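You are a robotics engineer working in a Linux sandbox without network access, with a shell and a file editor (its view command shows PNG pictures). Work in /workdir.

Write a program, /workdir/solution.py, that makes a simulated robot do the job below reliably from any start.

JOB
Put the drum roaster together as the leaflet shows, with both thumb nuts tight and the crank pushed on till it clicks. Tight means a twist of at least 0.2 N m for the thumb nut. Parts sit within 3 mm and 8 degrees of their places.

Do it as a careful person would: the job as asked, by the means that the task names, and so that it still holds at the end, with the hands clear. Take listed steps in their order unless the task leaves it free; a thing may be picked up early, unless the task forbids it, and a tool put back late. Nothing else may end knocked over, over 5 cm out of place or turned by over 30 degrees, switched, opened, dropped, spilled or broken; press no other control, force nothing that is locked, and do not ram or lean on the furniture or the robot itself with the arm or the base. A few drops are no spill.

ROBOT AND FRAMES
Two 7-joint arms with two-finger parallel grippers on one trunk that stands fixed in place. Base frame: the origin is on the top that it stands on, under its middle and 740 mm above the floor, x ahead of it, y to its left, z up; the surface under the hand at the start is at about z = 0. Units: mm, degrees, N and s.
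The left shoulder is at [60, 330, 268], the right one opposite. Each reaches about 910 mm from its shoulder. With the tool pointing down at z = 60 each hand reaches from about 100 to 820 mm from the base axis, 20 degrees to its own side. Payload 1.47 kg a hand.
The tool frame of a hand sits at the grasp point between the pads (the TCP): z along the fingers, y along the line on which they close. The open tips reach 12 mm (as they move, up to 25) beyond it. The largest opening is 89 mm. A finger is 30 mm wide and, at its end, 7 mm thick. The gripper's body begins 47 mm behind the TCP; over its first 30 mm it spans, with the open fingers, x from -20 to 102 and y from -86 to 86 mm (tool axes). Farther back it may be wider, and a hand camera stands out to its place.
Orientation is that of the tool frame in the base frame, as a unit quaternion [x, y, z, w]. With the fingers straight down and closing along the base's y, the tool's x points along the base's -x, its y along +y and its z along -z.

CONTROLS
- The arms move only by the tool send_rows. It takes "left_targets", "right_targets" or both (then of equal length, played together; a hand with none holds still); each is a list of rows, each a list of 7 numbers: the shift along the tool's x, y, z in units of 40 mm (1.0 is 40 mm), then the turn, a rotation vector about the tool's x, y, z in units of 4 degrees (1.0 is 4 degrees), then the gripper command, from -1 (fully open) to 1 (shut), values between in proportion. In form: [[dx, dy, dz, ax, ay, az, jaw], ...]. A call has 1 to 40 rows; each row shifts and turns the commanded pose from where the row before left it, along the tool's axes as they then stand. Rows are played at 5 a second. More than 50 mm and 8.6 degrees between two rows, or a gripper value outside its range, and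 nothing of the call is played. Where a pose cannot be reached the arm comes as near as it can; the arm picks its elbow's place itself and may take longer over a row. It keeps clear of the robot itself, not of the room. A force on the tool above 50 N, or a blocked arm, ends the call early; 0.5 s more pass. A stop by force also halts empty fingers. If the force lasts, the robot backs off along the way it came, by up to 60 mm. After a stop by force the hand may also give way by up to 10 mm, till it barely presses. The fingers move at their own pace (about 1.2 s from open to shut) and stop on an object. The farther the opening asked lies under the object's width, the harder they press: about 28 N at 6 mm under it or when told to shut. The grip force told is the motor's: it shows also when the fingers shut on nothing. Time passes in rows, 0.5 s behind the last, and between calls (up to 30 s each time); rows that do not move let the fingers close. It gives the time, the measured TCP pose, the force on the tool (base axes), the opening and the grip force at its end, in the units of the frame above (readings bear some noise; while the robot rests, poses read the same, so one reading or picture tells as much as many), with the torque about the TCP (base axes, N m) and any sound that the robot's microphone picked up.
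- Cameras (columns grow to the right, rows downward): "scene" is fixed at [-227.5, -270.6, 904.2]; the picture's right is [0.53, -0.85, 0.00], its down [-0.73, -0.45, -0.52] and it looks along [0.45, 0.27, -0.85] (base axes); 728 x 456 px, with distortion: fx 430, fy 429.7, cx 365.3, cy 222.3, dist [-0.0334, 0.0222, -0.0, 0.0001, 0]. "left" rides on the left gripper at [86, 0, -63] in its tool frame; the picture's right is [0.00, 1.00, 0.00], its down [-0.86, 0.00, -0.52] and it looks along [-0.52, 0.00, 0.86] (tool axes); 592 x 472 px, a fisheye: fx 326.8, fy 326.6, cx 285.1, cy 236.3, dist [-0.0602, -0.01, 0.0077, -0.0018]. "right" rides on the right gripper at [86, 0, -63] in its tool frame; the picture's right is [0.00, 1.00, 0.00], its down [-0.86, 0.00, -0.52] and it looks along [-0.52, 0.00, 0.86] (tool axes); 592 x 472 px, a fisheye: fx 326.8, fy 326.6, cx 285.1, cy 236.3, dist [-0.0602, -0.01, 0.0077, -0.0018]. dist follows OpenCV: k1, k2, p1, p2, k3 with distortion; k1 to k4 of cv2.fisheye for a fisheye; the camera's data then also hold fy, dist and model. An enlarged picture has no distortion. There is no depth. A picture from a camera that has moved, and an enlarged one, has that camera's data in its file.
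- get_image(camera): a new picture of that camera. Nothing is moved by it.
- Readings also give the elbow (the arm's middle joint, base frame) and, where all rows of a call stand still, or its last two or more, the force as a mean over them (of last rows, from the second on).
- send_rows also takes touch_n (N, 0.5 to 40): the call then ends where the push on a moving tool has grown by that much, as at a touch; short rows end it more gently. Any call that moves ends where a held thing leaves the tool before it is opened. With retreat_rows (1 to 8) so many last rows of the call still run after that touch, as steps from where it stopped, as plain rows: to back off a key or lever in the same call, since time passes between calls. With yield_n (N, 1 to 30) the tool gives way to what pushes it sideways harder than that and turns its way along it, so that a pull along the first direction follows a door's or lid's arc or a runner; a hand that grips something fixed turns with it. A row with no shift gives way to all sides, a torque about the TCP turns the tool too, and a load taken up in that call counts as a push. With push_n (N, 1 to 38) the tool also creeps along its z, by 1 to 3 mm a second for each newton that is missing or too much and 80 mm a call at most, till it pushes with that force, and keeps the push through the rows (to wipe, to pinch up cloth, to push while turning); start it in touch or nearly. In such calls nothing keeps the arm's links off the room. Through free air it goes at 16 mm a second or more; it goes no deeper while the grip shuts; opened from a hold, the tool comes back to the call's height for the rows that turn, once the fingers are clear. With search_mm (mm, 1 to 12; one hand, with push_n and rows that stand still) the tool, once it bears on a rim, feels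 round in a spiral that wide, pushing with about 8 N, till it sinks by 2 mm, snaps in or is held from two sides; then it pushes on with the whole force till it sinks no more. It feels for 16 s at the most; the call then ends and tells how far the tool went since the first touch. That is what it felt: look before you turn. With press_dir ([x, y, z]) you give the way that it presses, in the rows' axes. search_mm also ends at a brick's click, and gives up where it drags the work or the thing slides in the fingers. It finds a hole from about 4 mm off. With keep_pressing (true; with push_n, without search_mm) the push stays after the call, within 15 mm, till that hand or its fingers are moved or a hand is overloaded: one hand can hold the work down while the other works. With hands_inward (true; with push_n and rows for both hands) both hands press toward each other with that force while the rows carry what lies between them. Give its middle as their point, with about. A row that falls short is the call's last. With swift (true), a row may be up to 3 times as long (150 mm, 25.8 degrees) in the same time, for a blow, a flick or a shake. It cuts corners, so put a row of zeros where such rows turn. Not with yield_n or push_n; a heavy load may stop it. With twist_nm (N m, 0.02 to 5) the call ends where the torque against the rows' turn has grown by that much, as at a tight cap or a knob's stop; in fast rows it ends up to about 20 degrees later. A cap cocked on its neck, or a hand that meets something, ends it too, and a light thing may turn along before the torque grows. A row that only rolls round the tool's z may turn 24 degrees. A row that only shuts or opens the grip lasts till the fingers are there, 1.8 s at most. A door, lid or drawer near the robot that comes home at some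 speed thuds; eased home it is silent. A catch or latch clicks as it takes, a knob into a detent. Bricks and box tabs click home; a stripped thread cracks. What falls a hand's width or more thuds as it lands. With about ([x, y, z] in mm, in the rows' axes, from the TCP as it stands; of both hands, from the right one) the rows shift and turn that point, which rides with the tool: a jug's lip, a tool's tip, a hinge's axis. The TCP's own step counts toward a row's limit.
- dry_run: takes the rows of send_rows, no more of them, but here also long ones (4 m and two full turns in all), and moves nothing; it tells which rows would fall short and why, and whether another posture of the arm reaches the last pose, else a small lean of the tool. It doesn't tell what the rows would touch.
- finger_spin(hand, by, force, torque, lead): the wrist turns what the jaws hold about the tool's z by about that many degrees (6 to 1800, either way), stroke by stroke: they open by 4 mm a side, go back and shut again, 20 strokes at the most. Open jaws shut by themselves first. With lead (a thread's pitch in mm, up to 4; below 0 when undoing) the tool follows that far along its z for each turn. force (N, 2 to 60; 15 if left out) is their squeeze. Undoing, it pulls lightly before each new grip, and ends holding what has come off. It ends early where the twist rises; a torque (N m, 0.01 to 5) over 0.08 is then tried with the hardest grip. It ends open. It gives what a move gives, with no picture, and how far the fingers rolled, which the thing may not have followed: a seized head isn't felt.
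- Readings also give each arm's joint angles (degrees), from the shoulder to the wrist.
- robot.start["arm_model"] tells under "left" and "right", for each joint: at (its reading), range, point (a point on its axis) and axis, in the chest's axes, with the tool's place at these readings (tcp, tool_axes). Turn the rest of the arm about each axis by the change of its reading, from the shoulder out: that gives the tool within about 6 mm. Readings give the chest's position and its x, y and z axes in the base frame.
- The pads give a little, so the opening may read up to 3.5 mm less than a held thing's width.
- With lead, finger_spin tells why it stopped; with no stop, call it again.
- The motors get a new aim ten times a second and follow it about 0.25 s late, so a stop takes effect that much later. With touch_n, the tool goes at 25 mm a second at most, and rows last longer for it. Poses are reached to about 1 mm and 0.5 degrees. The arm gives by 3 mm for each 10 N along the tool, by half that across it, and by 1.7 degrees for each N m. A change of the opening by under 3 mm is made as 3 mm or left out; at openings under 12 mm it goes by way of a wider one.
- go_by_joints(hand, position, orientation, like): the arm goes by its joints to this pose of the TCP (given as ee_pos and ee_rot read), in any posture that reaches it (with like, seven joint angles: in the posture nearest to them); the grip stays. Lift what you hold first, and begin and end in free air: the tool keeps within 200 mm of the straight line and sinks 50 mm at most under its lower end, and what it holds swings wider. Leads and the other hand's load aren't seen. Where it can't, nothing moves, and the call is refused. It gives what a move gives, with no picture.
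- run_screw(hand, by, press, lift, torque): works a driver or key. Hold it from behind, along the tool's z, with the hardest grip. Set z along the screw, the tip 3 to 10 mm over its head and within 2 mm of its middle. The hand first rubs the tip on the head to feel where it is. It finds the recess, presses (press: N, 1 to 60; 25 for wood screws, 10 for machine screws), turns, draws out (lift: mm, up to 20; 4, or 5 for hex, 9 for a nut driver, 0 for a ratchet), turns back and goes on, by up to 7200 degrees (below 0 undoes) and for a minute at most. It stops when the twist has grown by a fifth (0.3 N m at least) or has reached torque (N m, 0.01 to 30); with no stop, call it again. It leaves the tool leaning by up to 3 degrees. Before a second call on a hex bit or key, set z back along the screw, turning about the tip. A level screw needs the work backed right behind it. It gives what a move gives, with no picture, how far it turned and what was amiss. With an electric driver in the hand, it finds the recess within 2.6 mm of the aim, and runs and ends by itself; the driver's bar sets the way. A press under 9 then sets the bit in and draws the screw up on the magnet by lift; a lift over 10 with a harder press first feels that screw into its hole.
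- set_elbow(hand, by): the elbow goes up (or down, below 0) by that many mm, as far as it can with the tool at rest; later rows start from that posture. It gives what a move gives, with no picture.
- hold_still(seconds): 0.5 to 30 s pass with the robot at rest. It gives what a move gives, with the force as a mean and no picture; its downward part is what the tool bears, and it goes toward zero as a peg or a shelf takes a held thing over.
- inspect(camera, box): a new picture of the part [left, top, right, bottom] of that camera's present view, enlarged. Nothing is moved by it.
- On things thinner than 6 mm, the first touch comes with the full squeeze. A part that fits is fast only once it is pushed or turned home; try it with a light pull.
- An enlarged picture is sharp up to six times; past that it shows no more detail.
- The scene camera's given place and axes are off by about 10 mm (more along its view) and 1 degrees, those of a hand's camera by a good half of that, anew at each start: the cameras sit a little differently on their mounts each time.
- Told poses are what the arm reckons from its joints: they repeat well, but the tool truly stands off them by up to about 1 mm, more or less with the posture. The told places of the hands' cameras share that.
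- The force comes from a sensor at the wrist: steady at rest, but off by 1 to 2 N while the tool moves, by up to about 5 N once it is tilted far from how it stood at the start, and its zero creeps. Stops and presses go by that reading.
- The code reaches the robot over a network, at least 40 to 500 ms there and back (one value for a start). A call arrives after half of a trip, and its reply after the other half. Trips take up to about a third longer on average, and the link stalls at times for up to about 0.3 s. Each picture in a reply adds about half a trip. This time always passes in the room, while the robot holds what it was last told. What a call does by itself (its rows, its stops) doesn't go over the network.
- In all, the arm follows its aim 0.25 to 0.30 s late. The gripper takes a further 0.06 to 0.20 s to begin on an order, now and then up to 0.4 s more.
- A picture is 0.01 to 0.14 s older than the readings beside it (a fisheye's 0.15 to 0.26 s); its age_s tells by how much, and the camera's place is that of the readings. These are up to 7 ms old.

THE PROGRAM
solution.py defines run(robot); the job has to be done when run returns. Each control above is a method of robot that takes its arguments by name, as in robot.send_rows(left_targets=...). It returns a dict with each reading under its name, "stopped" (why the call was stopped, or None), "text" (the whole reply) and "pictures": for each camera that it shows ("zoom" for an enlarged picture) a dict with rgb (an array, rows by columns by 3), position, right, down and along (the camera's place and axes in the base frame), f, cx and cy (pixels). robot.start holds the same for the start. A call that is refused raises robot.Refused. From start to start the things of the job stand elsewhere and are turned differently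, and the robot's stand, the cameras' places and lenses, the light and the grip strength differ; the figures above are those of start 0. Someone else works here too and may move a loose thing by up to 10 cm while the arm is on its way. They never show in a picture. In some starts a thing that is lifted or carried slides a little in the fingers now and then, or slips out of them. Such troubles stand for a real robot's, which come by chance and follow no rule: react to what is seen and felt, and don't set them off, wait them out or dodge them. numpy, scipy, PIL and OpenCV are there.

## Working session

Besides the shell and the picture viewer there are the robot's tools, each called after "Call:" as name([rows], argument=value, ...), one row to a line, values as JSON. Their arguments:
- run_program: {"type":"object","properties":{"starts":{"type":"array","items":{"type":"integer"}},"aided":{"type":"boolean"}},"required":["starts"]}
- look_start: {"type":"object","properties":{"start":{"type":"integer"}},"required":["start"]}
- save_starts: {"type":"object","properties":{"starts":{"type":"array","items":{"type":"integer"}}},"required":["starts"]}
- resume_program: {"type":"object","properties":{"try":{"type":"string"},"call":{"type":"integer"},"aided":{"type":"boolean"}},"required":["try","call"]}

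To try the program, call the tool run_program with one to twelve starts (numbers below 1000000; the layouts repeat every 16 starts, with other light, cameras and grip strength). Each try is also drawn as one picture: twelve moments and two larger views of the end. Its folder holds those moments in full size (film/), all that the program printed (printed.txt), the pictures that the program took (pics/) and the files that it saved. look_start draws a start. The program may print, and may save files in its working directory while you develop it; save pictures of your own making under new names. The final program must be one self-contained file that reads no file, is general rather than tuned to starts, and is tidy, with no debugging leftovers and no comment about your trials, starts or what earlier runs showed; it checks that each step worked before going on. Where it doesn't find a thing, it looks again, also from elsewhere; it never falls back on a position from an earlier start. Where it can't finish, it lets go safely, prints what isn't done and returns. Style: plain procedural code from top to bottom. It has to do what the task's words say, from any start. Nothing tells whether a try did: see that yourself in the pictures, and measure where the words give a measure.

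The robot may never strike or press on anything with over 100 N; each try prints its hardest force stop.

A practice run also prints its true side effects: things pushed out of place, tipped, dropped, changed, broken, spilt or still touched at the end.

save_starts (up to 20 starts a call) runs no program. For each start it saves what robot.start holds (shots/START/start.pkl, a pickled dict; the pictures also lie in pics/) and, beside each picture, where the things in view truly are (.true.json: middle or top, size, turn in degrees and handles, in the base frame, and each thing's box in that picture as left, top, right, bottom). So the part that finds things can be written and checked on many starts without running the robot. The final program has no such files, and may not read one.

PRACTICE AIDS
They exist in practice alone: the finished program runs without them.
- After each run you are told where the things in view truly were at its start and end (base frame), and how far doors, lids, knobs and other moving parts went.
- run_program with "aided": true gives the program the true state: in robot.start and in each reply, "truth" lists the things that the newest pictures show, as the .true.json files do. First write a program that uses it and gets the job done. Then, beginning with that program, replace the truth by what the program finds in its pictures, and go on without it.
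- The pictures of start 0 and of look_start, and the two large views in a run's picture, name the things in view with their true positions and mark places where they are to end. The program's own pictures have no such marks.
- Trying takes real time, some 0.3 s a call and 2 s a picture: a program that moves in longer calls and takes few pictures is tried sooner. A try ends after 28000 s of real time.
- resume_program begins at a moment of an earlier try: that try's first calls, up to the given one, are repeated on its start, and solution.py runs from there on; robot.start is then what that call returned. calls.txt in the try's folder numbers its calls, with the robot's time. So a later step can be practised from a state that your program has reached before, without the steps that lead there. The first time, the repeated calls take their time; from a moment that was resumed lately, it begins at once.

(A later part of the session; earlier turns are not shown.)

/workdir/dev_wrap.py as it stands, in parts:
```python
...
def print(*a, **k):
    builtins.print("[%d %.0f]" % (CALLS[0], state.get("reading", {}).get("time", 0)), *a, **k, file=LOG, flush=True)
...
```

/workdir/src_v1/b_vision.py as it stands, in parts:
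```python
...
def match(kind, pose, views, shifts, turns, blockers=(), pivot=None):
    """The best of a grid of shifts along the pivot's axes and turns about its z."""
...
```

Call:
run_program(starts=[37,39,40,42,45], aided=true)

```text
start 37: the program ran to its end; ended at 2434 s after 1166 calls; force stops 0; side effects: roaster cap0 was dropped, not set down; roaster burner was dropped, not set down; roaster cap1 was dropped, not set down; picture: runs/024_start37/film.png
truly, at the start (base frame, mm): chaff pan middle [173.0, -83.0, 9.0], turned 29.0 degrees; spirit burner middle [170.0, 154.0, 21.0], turned 176.0 degrees; flame ring middle [201.0, -321.0, 9.0], turned -164.0 degrees; wind screen middle [246.0, 323.0, 48.0], turned 163.0 degrees; roasting drum middle [320.0, -212.0, 52.0], turned -90.0 degrees; bearing cap middle [332.0, 166.0, 7.0], turned -176.0 degrees; bearing cap middle [428.0, 44.0, 7.0], turned -17.0 degrees; thumb nut middle [192.0, 68.0, 7.0], turned 127.0 degrees; thumb nut middle [55.0, 153.0, 7.0], turned 55.0 degrees; roaster crank middle [405.0, -327.0, 11.0], turned -21.0 degrees; leaflet middle [571.0, -81.0, 133.0], turned -90.0 degrees; drum rest middle [312.0, -212.0, 6.0], turned -90.0 degrees
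truly, at the end (base frame, mm): chaff pan middle [325.0, -23.0, 19.0], turned -90.0 degrees; spirit burner middle [34.0, -61.0, 21.0], turned -17.0 degrees; flame ring middle [323.0, -19.0, 22.0], turned -9.0 degrees; wind screen middle [369.0, -9.0, 54.0], turned -89.0 degrees; roasting drum middle [325.0, -19.0, 125.0], turned -180.0 degrees; bearing cap middle [325.0, 192.0, 8.0], turned 13.0 degrees; bearing cap middle [325.0, 74.0, 132.0], turned -90.0 degrees; thumb nut middle [343.0, 73.0, 146.0], turned 4.0 degrees; thumb nut middle [464.0, -175.0, 7.0], turned -134.0 degrees; roaster crank middle [322.0, -142.0, 98.0], turned -180.0 degrees; drum rest middle [311.0, -212.0, 6.0], turned -90.0 degrees; leaflet middle [572.0, -81.0, 133.0], turned -90.0 degrees; burr spindle middle [396.0, 579.0, 67.0], turned -90.0 degrees; grounds drawer middle [252.0, 568.0, 22.0], turned -90.0 degrees; drilled block middle [396.0, 579.0, 10.0], turned -90.0 degrees; wooden crank grip middle [227.0, 473.0, 19.0], turned -90.0 degrees

start 39: the program ran to its end; ended at 1667 s after 710 calls; force stops 0; side effects: none; picture: runs/024_start39/film.png
truly, at the start (base frame, mm): chaff pan middle [215.0, -191.0, 9.0], turned -98.0 degrees; spirit burner middle [430.0, -3.0, 21.0], turned 113.0 degrees; flame ring middle [190.0, -353.0, 9.0], turned -159.0 degrees; wind screen middle [146.0, 109.0, 48.0], turned -42.0 degrees; roasting drum middle [362.0, -363.0, 52.0], turned -88.0 degrees; bearing cap middle [254.0, 153.0, 7.0], turned 86.0 degrees; bearing cap middle [317.0, 84.0, 7.0], turned 69.0 degrees; thumb nut middle [280.0, 16.0, 7.0], turned -153.0 degrees; thumb nut middle [112.0, -216.0, 7.0], turned 151.0 degrees; roaster crank middle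 [430.0, -500.0, 11.0], turned -84.0 degrees; drum rest middle [353.0, -363.0, 6.0], turned -88.0 degrees
truly, at the end (base frame, mm): chaff pan middle [351.0, -176.0, 15.0], turned 83.0 degrees; spirit burner middle [351.0, -175.0, 30.0], turned -14.0 degrees; flame ring middle [352.0, -174.0, 51.0], turned 83.0 degrees; wind screen middle [394.0, -183.0, 54.0], turned -97.0 degrees; roasting drum middle [350.0, -183.0, 125.0], turned -7.0 degrees; bearing cap middle [341.0, -260.0, 132.0], turned -98.0 degrees; bearing cap middle [362.0, -91.0, 132.0], turned -97.0 degrees; thumb nut middle [313.0, 220.0, 7.0], turned 162.0 degrees; thumb nut middle [379.0, -93.0, 146.0], turned -159.0 degrees; roaster crank middle [336.0, -305.0, 98.0], turned 170.0 degrees; drum rest middle [353.0, -363.0, 6.0], turned -88.0 degrees; leaflet middle [616.0, -228.0, 133.0], turned -94.0 degrees; ring burr middle [367.0, 709.0, 13.0], turned -97.0 degrees; grounds drawer middle [352.0, 409.0, 22.0], turned -97.0 degrees; burr spindle middle [496.0, 401.0, 67.0], turned -97.0 degrees

start 40: the program ran to its end; ended at 2918 s after 1220 calls; force stops 0; side effects: none; picture: runs/024_start40/film.png
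truly, at the start (base frame, mm): chaff pan middle [163.0, 174.0, 9.0], turned 1.0 degrees; spirit burner middle [459.0, -10.0, 21.0], turned 58.0 degrees; flame ring middle [106.0, -97.0, 9.0], turned 78.0 degrees; wind screen middle [423.0, 266.0, 48.0], turned -101.0 degrees; roasting drum middle [269.0, -193.0, 52.0], turned -91.0 degrees; bearing cap middle [141.0, 88.0, 7.0], turned 180.0 degrees; bearing cap middle [202.0, 254.0, 7.0], turned -84.0 degrees; thumb nut middle [328.0, 173.0, 7.0], turned -128.0 degrees; thumb nut middle [350.0, 218.0, 7.0], turned 162.0 degrees; roaster crank middle [193.0, -326.0, 11.0], turned 106.0 degrees; mill crank middle [394.0, 493.0, 15.0], turned -4.0 degrees; leaflet middle [600.0, -43.0, 133.0], turned -95.0 degrees; wooden crank grip middle [272.0, 501.0, 19.0], turned -94.0 degrees; burr spindle middle [449.0, 594.0, 67.0], turned -94.0 degrees; drilled block middle [449.0, 594.0, 10.0], turned -94.0 degrees; grounds drawer middle [305.0, 594.0, 22.0], turned -94.0 degrees
truly, at the end (base frame, mm):

start 42: the program ran to its end; ended at 1636 s after 749 calls; force stops 0; side effects: none; picture: runs/024_start42/film.png
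truly, at the start (base frame, mm): chaff pan middle [90.0, 122.0, 9.0], turned 15.0 degrees; spirit burner middle [406.0, 226.0, 21.0], turned -93.0 degrees; flame ring middle [238.0, -345.0, 9.0], turned 52.0 degrees; wind screen middle [299.0, 263.0, 48.0], turned -147.0 degrees; roasting drum middle [231.0, -232.0, 52.0], turned -91.0 degrees; bearing cap middle [340.0, 153.0, 7.0], turned 7.0 degrees; bearing cap middle [232.0, 99.0, 7.0], turned -160.0 degrees; thumb nut middle [451.0, 169.0, 7.0], turned 124.0 degrees; thumb nut middle [190.0, 313.0, 7.0], turned 59.0 degrees; roaster crank middle [186.0, -30.0, 11.0], turned 173.0 degrees; leaflet middle [538.0, -152.0, 133.0], turned -106.0 degrees; drum rest middle [222.0, -232.0, 6.0], turned -91.0 degrees
truly, at the end (base frame, mm): chaff pan middle [340.0, -35.0, 15.0], turned -93.0 degrees; spirit burner middle [339.0, -35.0, 30.0], turned 152.0 degrees; flame ring middle [338.0, -35.0, 51.0], turned 142.0 degrees; wind screen middle [406.0, -26.0, 19.0], turned -83.0 degrees; roasting drum middle [339.0, -42.0, 125.0], turned 179.0 degrees; bearing cap middle [341.0, 51.0, 132.0], turned 89.0 degrees; bearing cap middle [195.0, 182.0, 8.0], turned -156.0 degrees; thumb nut middle [359.0, 50.0, 146.0], turned -25.0 degrees; thumb nut middle [408.0, -231.0, 12.0], turned 74.0 degrees; roaster crank middle [326.0, -164.0, 100.0], turned 179.0 degrees; leaflet middle [540.0, -152.0, 133.0], turned -107.0 degrees; drum rest middle [222.0, -233.0, 6.0], turned -91.0 degrees; burr spindle middle [425.0, 554.0, 67.0], turned -91.0 degrees; grounds drawer middle [281.0, 547.0, 22.0], turned -91.0 degrees; drilled block middle [425.0, 554.0, 10.0], turned -91.0 degrees; wooden crank grip middle [253.0, 452.0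, 19.0], turned -91.0 degrees

start 45: the program ran to its end; ended at 1673 s after 838 calls; force stops 0; side effects: none; picture: runs/024_start45/film.png
truly, at the start (base frame, mm): chaff pan middle [151.0, 54.0, 9.0], turned -91.0 degrees; spirit burner middle [411.0, 146.0, 21.0], turned -77.0 degrees; flame ring middle [86.0, -181.0, 9.0], turned 65.0 degrees; wind screen middle [459.0, 343.0, 48.0], turned -159.0 degrees; roasting drum middle [331.0, -160.0, 52.0], turned -102.0 degrees; bearing cap middle [169.0, 226.0, 7.0], turned 60.0 degrees; bearing cap middle [323.0, 240.0, 7.0], turned -11.0 degrees; thumb nut middle [411.0, 251.0, 7.0], turned -50.0 degrees; thumb nut middle [366.0, 364.0, 7.0], turned -166.0 degrees; roaster crank middle [176.0, -305.0, 11.0], turned 133.0 degrees; leaflet middle [602.0, 4.0, 133.0], turned -91.0 degrees; drum rest middle [323.0, -158.0, 6.0], turned -102.0 degrees
truly, at the end (base frame, mm): chaff pan middle [346.0, 19.0, 15.0], turned -95.0 degrees; spirit burner middle [346.0, 19.0, 30.0], turned -145.0 degrees; flame ring middle [346.0, 18.0, 51.0], turned -154.0 degrees; wind screen middle [390.0, 15.0, 54.0], turned -95.0 degrees; roasting drum middle [345.0, 12.0, 125.0], turned 175.0 degrees; bearing cap middle [338.0, -66.0, 132.0], turned 84.0 degrees; bearing cap middle [298.0, 38.0, 13.0], turned 177.0 degrees; thumb nut middle [498.0, 195.0, 7.0], turned 0.0 degrees; thumb nut middle [371.0, 102.0, 146.0], turned 178.0 degrees; roaster crank middle [335.0, -110.0, 98.0], turned -5.0 degrees; drum rest middle [322.0, -158.0, 6.0], turned -102.0 degrees; leaflet middle [603.0, 3.0, 133.0], turned -91.0 degrees; grounds drawer middle [326.0, 602.0, 22.0], turned -95.0 degrees; burr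 spindle middle [471.0, 600.0, 67.0], turned -95.0 degrees; wooden crank grip middle [292.0, 510.0, 19.0], turned -95.0 degrees; drilled block middle [471.0, 600.0, 10.0], turned -95.0 degrees
```

```bash
cd /workdir && cat > dr.py <<'E'
import sys,glob,re,numpy as np
for d in sorted(glob.glob(f'runs/{sys.argv[1]}_start*/')):
    print('\n==',d,end=''); S=None; last=None
    for l in open(d+'log.txt'):
        c=l[1:].split(' ')[0]; b=l.split('] ',1)[-1].strip()
        if ' mount ' in l:
            v=list(map(float,b.split('[')[1].split(']')[0].split())); S=v[6:10]
        if b.startswith('DROP'): kind=b.split()[1]; print(f'\n[{c}] {b[5:]}:',end=' '); last=1
        elif b.startswith('TRUTH') and last and b.split(' [')[0].endswith(kind):
            p=eval(b[b.index('['):b.index(']')+1]); a=np.radians(S[3]); dx,dy=p[0]-S[0],p[1]-S[1]
            last=f"@({dx*np.cos(a)+dy*np.sin(a):.0f},{dy*np.cos(a)-dx*np.sin(a):.0f},{p[2]:.0f}) t{b.split()[-1]}"
        elif re.match('examine|on seat|Trouble|GIVEUP|inspect|Traceback',b) and 'dropped' not in b:
            if isinstance(last,str): print(last,end=' '); last=None
            if b.startswith('examine'): print('ex',*b.split()[-2:],end='; ')
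            elif b.startswith('on seat'): print('seat',b.split()[-1],end='; ')
            elif b.startswith('inspect'): print('insp',b.split()[-1],end='; ')
            elif b.startswith('GIVEUP'): print('GIVEUP',end='; ')
            else: print(f'[{c}]',b[9:].replace('the ','')[:44],end='; ')
print()
E
python dr.py 024 | cut -c1-420
```

```text
== runs/024_start37/
[83] pan 65: @(11,-1,19) t4 seat 0.4; ex 4 364; [116] there is no room to grasp pan.; ex 4 391; [131] there is no room to grasp pan.; GIVEUP; 
[148] burner 134: @(52,-257,21) t90 seat 0.13; ex 0 140; [186] there is no room to grasp burner.; ex 0 137; [211] there is no room to grasp burner.; GIVEUP; 
[249] ring 26: @(8,-1,22) t4 seat 0.29; ex 3 23; ex 2 5; [288] ring is nowhere to be seen.; ex 2 19; ex 0 5; [316] ring is nowhere to be seen.; GIVEUP; [322] cap is not where it was.; ex 3 93; 
[402] screen 55: @(1,42,54) t0 seat 0.84; insp 0.75; 
[465] cap 45: @(-146,-174,7) t0 seat 0.27; ex 0 99; [508] no free way for right hand.; insp 0.85; 
[582] cap 49: @(62,-225,8) t90 seat 0.38; ex 3 39; [618] cap is not where it was.; ex 0 94; ex 0 112; [668] no free way for right hand.; GIVEUP; 
[686] nut 40: seat 0.22; ex 0 127; @(-260,142,7) t180 [723] left hand did not get through: stopped in ro; ex 0 83; [750] nut was not grasped properly.; ex 0 130; [777] nut was not grasped properly.; [780] left hand did not get through: stopped in ro; ex 0 99; [802] nut was not grasped properly.; ex 0 57; ex 0 33; insp 0.66; 
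[927] nut 58: @(161,127,7) t180 seat 0.2; ex 0 130; [966] nut was not grasped properly.; ex 0 131; [1001] nut was not grasped properly.; ex 0 114; [1024] there is no room to grasp nut.; GIVEUP; 
[1039] crank 13: @(206,-123,30) t0 seat 0.13; ex 0 162; ex 3 173; [1113] no free way for right hand.; [1153] left hand did not get through: out of reach.; seat 0.86; 
== runs/024_start39/
[81] pan 35: @(1,0,15) t0 seat 0.9; 
[117] burner 117: @(0,0,30) t0 seat 0.83; [133] no free way for left hand.; 
[170] ring 67: @(-1,1,51) t0 seat 0.85; 
[201] screen 31: @(3,44,54) t0 seat 0.87; insp 0.79; 
[255] cap 39: @(-164,-26,7) t180 seat 0.35; ex 5 20; ex 0 101; ex 0 62; [349] right hand was stopped: stopped (right hand); [353] right hand did not get through: out of reach; ex 0 58; insp 0.89; 
[416] cap 66: @(86,1,132) t0 seat 0.75; [435] nut is not where it was.; ex 0 31; [470] left hand was stopped: stopped (left hand): ; ex 0 78; 
[510] nut 40: @(-387,-86,7) t0 seat 0.2; ex 3 37; insp 0.79; [588] there is no room to grasp nut.; ex 5 23; ex 4 7; ex 0 29; [618] there is no room to grasp nut.; ex 9 -24; ex 4 4; [643] nut is nowhere to be seen.; GIVEUP; 
[660] crank 42: @(284,-11,11) t87 seat 0.18; ex 4 149; insp 0.97; 
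== runs/024_start40/
[105] pan 81: @(1,0,15) t0 seat 0.86; 
[142] burner 36: @(0,1,30) t0 seat 0.72; 
[181] ring 19: @(-71,-83,9) t0 seat 0.22; ex 0 127; insp 0.87; 
[277] screen 74: @(-9,42,54) t0 seat 0.69; insp 0.85; insp 0.69; 
[355] cap 48: @(-92,2,136) t4 seat 0.22; [374] cap is nowhere to be seen.; [478] cap does not go onto its seat.; [573] cap does not go onto its seat.; [672] cap does not go onto its seat.; [770] cap does not go onto its seat.; GIVEUP; 
[801] cap 45: @(85,-1,132) t0 seat 0.76; 
[834] nut 24: @(-85,18,152) t0 seat 0.82; insp 0.77; [865] fingers did not get to nut.; ex 0 96; 
[906] nut 28: @(-63,-243,7) t180 seat 0.18; ex 0 106; [941] nut was not grasped properly.; ex 0 68; [973] nut was not grasped properly.; [976] left hand did not get through: stopped in ro; ex 0 94; [1008] nut was not grasped properly.; [1011] left hand did not get through: stopped in ro; ex 0 4; ex 0 91; [1056] no free way for right hand.; GIVEUP; 
[1102] crank 11: seat 0.19; ex 4 170; insp 0.08; [1179] crank does not sit in its place.; seat 0.19; ex 3 -12; ex 1 4; ex 2 -24; [1220] crank is nowhere to be seen.; GIVEUP; 
== runs/024_start42/
[107] pan 30: @(-1,0,15) t0 seat 0.86; 
[147] burner 93: @(0,-1,30) t0 seat 0.75; 
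[202] ring 55: @(0,-2,51) t0 seat 0.79; 
[236] screen 51: @(-10,68,21) t91 seat 0.1; ex 2 137; [268] there is no room to grasp screen.; ex 2 172; [283] there is no room to grasp screen.; GIVEUP; insp 0.72; 
[326] cap 63: @(-214,-149,8) t90 seat 0.19; ex 0 -47; [361] cap is nowhere to be seen.; insp 0.86; ex 0 -48; [404] cap is nowhere to be seen.; ex 0 -50; [423] cap is nowhere to be seen.; ex 0 -50; [442] cap is nowhere to be seen.; GIVEUP; 
[458] nut 29: @(-162,76,7) t0 seat 0.21; ex 0 71; insp 0.79; 
[551] nut 47: @(190,65,12) t90 seat 0.21; ex 0 -9; ex 0 -61; [594] nut is nowhere to be seen.; ex 0 91; [612] there is no room to grasp nut.; GIVEUP; 
[633] crank 4: @(115,-24,16) t80 seat 0.2; ex 11 101; [679] no free way for left hand.; [735] left hand did not get through: out of reach.; seat 0.85; 
== runs/024_start45/
[83] pan 130: @(-6,-20,22) t0 seat 0.12; ex 0 132; [120] pan is not where it was.; ex 0 326; [156] no free way for right hand.; insp 0.84; 
[236] burner 95: @(-0,1,30) t0 seat 0.88; 
[291] ring 79: @(1,1,51) t0 seat 0.64; 
[323] screen 26: @(7,44,54) t0 seat 0.61; insp 0.91; insp 0.75; 
[397] cap 56: @(-82,-6,146) t34 seat 0.27; ex 0 -4; ex 0 0; ex 0 -53; [439] cap is nowhere to be seen.; [453] no free way for right hand.; [491] no free way for right hand.; GIVEUP; 
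[510] cap 66: @(86,1,144) t10 seat 0.78; insp 0.88; 
[557] nut 44: @(-188,138,7) t180 seat 0.2; ex 0 86; insp 0.79; [630] there is no room to grasp nut.; ex 0 99; [645] there is no room to grasp nut.; ex 6 13; ex 0 83; [674] there is no room to grasp nut.; GIVEUP; 
[735] crank 39: @(162,20,17) t89 seat 0.25; ex 14 128; [799] no free way for left hand.; [824] left hand did not get through: out of reach.; seat 0.88; 
```

```bash
cd /workdir && ls && wc -l src/*.py && cat build.sh ev.sh lg.sh h.py ed.py dev_wrap.py
```

```text
build.sh
data.py
dev_wrap.py
dr.py
ed.py
ev.sh
ex.py
fitter.py
geo.py
h.py
lay.py
lg.sh
lib0.py
m1.py
m2.py
m3.py
m4.py
pics
runs
sheet.py
shots
show.py
solution.py
src
src_v1
start0
t1.py
t2.py
t3.py
t4.py
t5.py
t6.py
t7.py
t8.py
t9.py
v
x1.py
x2.py
x_drop.py
x_slip.py
x_topple.py
  314 src/a_base.py
  181 src/b_vision.py
  213 src/c_detect.py
  324 src/d_arms.py
  173 src/e_survey.py
  298 src/f_handling.py
  255 src/g_job.py
 1758 total
#!/bin/bash
# build.sh [extra file] ; FINAL=1 leaves out the dev wrapper
cd /workdir
python - "$@" <<'P'
import glob,sys,os
parts=[open(f).read().strip('\n') for f in sorted(glob.glob('src/[a-y]_*.py'))]+[open(f).read().strip('\n') for f in sys.argv[1:]]
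s='\n\n\n'.join(parts)+'\n'
if not os.environ.get('FINAL'): s+=open('dev_wrap.py').read()+'RESUME = %r\n'%((os.environ['R'].split(':')[0],int(os.environ['R'].split(':')[1])) if os.environ.get('R') else None,)
open('solution.py','w').write(s); compile(s,'solution.py','exec'); print(len(s.split('\n')),'lines')
P
#!/bin/bash
# notable events of a run
for d in runs/$1_start${2:-*}/; do echo "== $d"; grep -E "Trouble|DROP|GIVEUP|HELD|refused|Error|examine|on seat|Not done|left the tool|thud|crack" $d/log.txt | cut -c1-${W:-170}; done
#!/bin/bash
# lg.sh run start from to
awk -v a=$3 -v b=$4 '{c=substr($1,2)+0; if(c>=a&&c<=b) print}' runs/$1_start$2/log.txt | sed 's/  */ /g' | cut -c1-${W:-150}
import pickle,sys,time,glob
for f in sorted(glob.glob('/workdir/src/[a-y]_*.py')): exec(compile(open(f).read(),f,'exec'))
from sheet import sheet
from lay import truth
np.set_printoptions(precision=2,suppress=True,linewidth=200)
state['mount']={h:np.eye(4) for h in HANDS}
if 'tool_pose' not in globals():
    def tool_pose(h):
        r=state['reading']; T=frame(r[h+'_ee_pos']); T[:3,:3]=Rotation.from_quat(r[h+'_ee_rot']).as_matrix(); return T
    def opening_of(h): return state['reading'][h+'_grip_width']
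def draw(view,kind,pose,im=None,col=(255,0,0),blockers=()):
    im=view['rgb'].copy() if im is None else im
    pts,n,sc=outline(SHAPES[kind],pose,view,blockers)
    for u in project(view,transform(pose,pts)): cv2.circle(im,(int(u[0]*16),int(u[1]*16)),10,col,-1,cv2.LINE_AA,4)
    return im
def start_views(s):
    state['reading']=pickle.load(open(f'/workdir/shots/{s}/start.pkl','rb'))
    return [make_view(state['reading']['pictures'][h],h) for h in HANDS]
def load(run,start='*',call=None):
    d=pickle.load(open(glob.glob(f'/workdir/runs/{run:03d}_start{start}/pics.pkl')[0],'rb'))
    for v in d['views']: v['rgb']=cv2.imdecode(v['rgb'],1)
    if 'snaps' in d:
        state.update(pickle.loads(d['snaps'][max(c for c in d['snaps'] if call is None or c<=call)])); state['views']=[d['views'][i] for i in state['view ids']]
    else:
        state.update(d['state']); state['reading']=d['reading']
    state['lens']={v['hand']:v for v in d['views'][:2]}
    return d['views']
def show(V,calls,cols=3,scale=0.7,out='/workdir/v/a.png'):
    ims=[]
    for v in V:
        if v['call'] in calls:
            im=v['rgb'].copy(); cv2.putText(im,str(v['call']),(5,25),0,.8,(255,255,0),2); ims.append(im)
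    sheet(ims,cols,out,scale)
def sub(f,a,b):
    s=open(f).read(); assert s.count(a)==1,(f,a,s.count(a)); open(f,'w').write(s.replace(a,b))
def swap(f,name,text):
    """replace a top-level def"""
    import re
    s=open(f).read()
    m=re.search(r'^def %s\(.*?(?=^\S|\Z)'%name,s[:],re.S|re.M)
    a=s.index('def %s('%name) if s.startswith('def %s('%name) else s.index('\ndef %s('%name)+1
    m=re.search(r'\n\n\n',s[a:]); b=a+m.start() if m else len(s)
    open(f,'w').write(s[:a]+text.strip('\n')+(s[b:] or '\n') if text.strip() else s[:a]+s[b+3:])


# ---- dev only
import pickle, time, traceback, builtins, os
np.set_printoptions(precision=2, suppress=True, linewidth=200)
LOG = open("log.txt", "w")
VIEWS, SNAPS = [], {}
def print(*a, **k):
    builtins.print("[%d %.0f]" % (CALLS[0], state.get("reading", {}).get("time", 0)), *a, **k, file=LOG, flush=True)
CALLS = [0, None]
KNOWN, HELD = [], {}
def watch(truth):
    plan = state.get("plan")
    for t in truth:
        c = np.array(t["centre"])
        if plan and plan.get("held") and t["name"].endswith(plan["thing"]["kind"]) and c[2] > t["size"][2] / 2 + 5 - 50 * (plan["thing"]["kind"] == "drum"):
            rel = np.r_[transform(inverse(tool_pose(plan["hand"])), c), t["tilt"]]
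            if np.linalg.norm(rel[:3]) < 110 and (HELD.get("plan") is not plan or abs(rel - HELD["rel"])[:3].max() > 3.2) and not any(np.linalg.norm(c - p) < 2.5 for n, p, k in KNOWN):
                print("HELD" if HELD.get("plan") is plan else "  held", t["name"], rel.round(1), c)
                HELD.update(plan=plan, rel=rel)
            continue
        if not any(n == t["name"] and np.linalg.norm(c - p) < 2.5 and abs(t["tilt"] - k) < 4 for n, p, k in KNOWN):
            if sum(n == t["name"] for n, p, k in KNOWN) >= 1 + (t["name"].split()[-1] in ("cap", "nut", "leaflet")):
                print("TRUTH", t["name"], t["centre"], t["yaw"], t["tilt"])
            KNOWN.append((t["name"], c, t["tilt"]))
class Spy:
    def __init__(self, robot):
        self.r, self.start, self.Refused = robot, robot.start, robot.Refused
    def __getattr__(self, name):
        def call(**k):
            try:
                r = getattr(self.r, name)(**k)
            except self.Refused as e:
                print("  !", name, "refused", e, k.get("position"), k.get("like")); raise
            CALLS[0] += 1
            if r.get("truth"):
                CALLS[1] = r["truth"]
                if "left_ee_pos" in r:
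                    state["reading"] = r
                watch(r["truth"])
            h = k.get("hand") or ("left" if "left_targets" in k else "right")
            if name not in ("get_image", "inspect", "dry_run"):
                extra = [l[:250] for l in r["text"].split("\n") if not l.startswith(("time:", "left_", "right_", "chest", "head pan")) and "joints allow" not in l]
                print("   .", name[:4], h[0], len(k.get(h + "_targets", [])), {a: b for a, b in k.items() if a not in (h + "_targets", "hand", "position", "orientation", "like")} or "",
                      r[h + "_ee_pos"], "F", r[h + "_wrist_force"], "T", r[h + "_torque"], "w", r[h + "_grip_width"], np.round(r[h + "_joint angles"]).astype(int) if name[0] in "gf" else "",
                      np.round(k["like"]).astype(int) if "like" in k else "", *[e.replace("the force on the tool changed by as much as was asked; the commanded pose now lies on the row's line, as far along as the tool got", "touch") for e in extra])
            return r
        return call
_make_view = make_view
def make_view(picture, hand):
    v = _make_view(picture, hand)
    v["id"] = len(VIEWS)
    VIEWS.append(dict(v, call=CALLS[0], truth=CALLS[1], rgb=cv2.imencode(".png", v["rgb"], [cv2.IMWRITE_PNG_COMPRESSION, 1])[1]))
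    return v
def snapshot():
    keep = {k: v for k, v in state.items() if k not in ("robot", "views", "lens", "reading")}
    keep["reading"] = {k: v for k, v in state["reading"].items() if k != "pictures"}
    keep["view ids"] = [v["id"] for v in state["views"]]
    SNAPS[CALLS[0]] = pickle.dumps(keep)
    print("SNAP")
_begin = begin
def begin(robot):
    if not RESUME:
        return _begin(robot)
    d = pickle.load(open("/workdir/runs/%s/pics.pkl" % RESUME[0], "rb"))
    CALLS[0] = RESUME[1]
    SNAPS.update({c: s for c, s in d["snaps"].items() if c <= RESUME[1]})
    for v in d["views"]:
        if v["call"] <= RESUME[1]:
            VIEWS.append(v)
    full = lambda v: dict(v, rgb=cv2.imdecode(v["rgb"], 1))
    state.update(pickle.loads(d["snaps"][RESUME[1]]))
    state.update(robot=robot, views=[full(VIEWS[i]) for i in state["view ids"]], lens={v["hand"]: full(v) for v in VIEWS[:2]})
    if "left_ee_pos" in robot.start:
        note(robot.start)
_run = run
def run(robot):
    try:
        _run(Spy(robot))
    except Exception:
        traceback.print_exc(limit=-2); print(traceback.format_exc())
    snapshot()
    pickle.dump(dict(views=VIEWS, snaps=SNAPS), open("pics.pkl", "wb"))
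```

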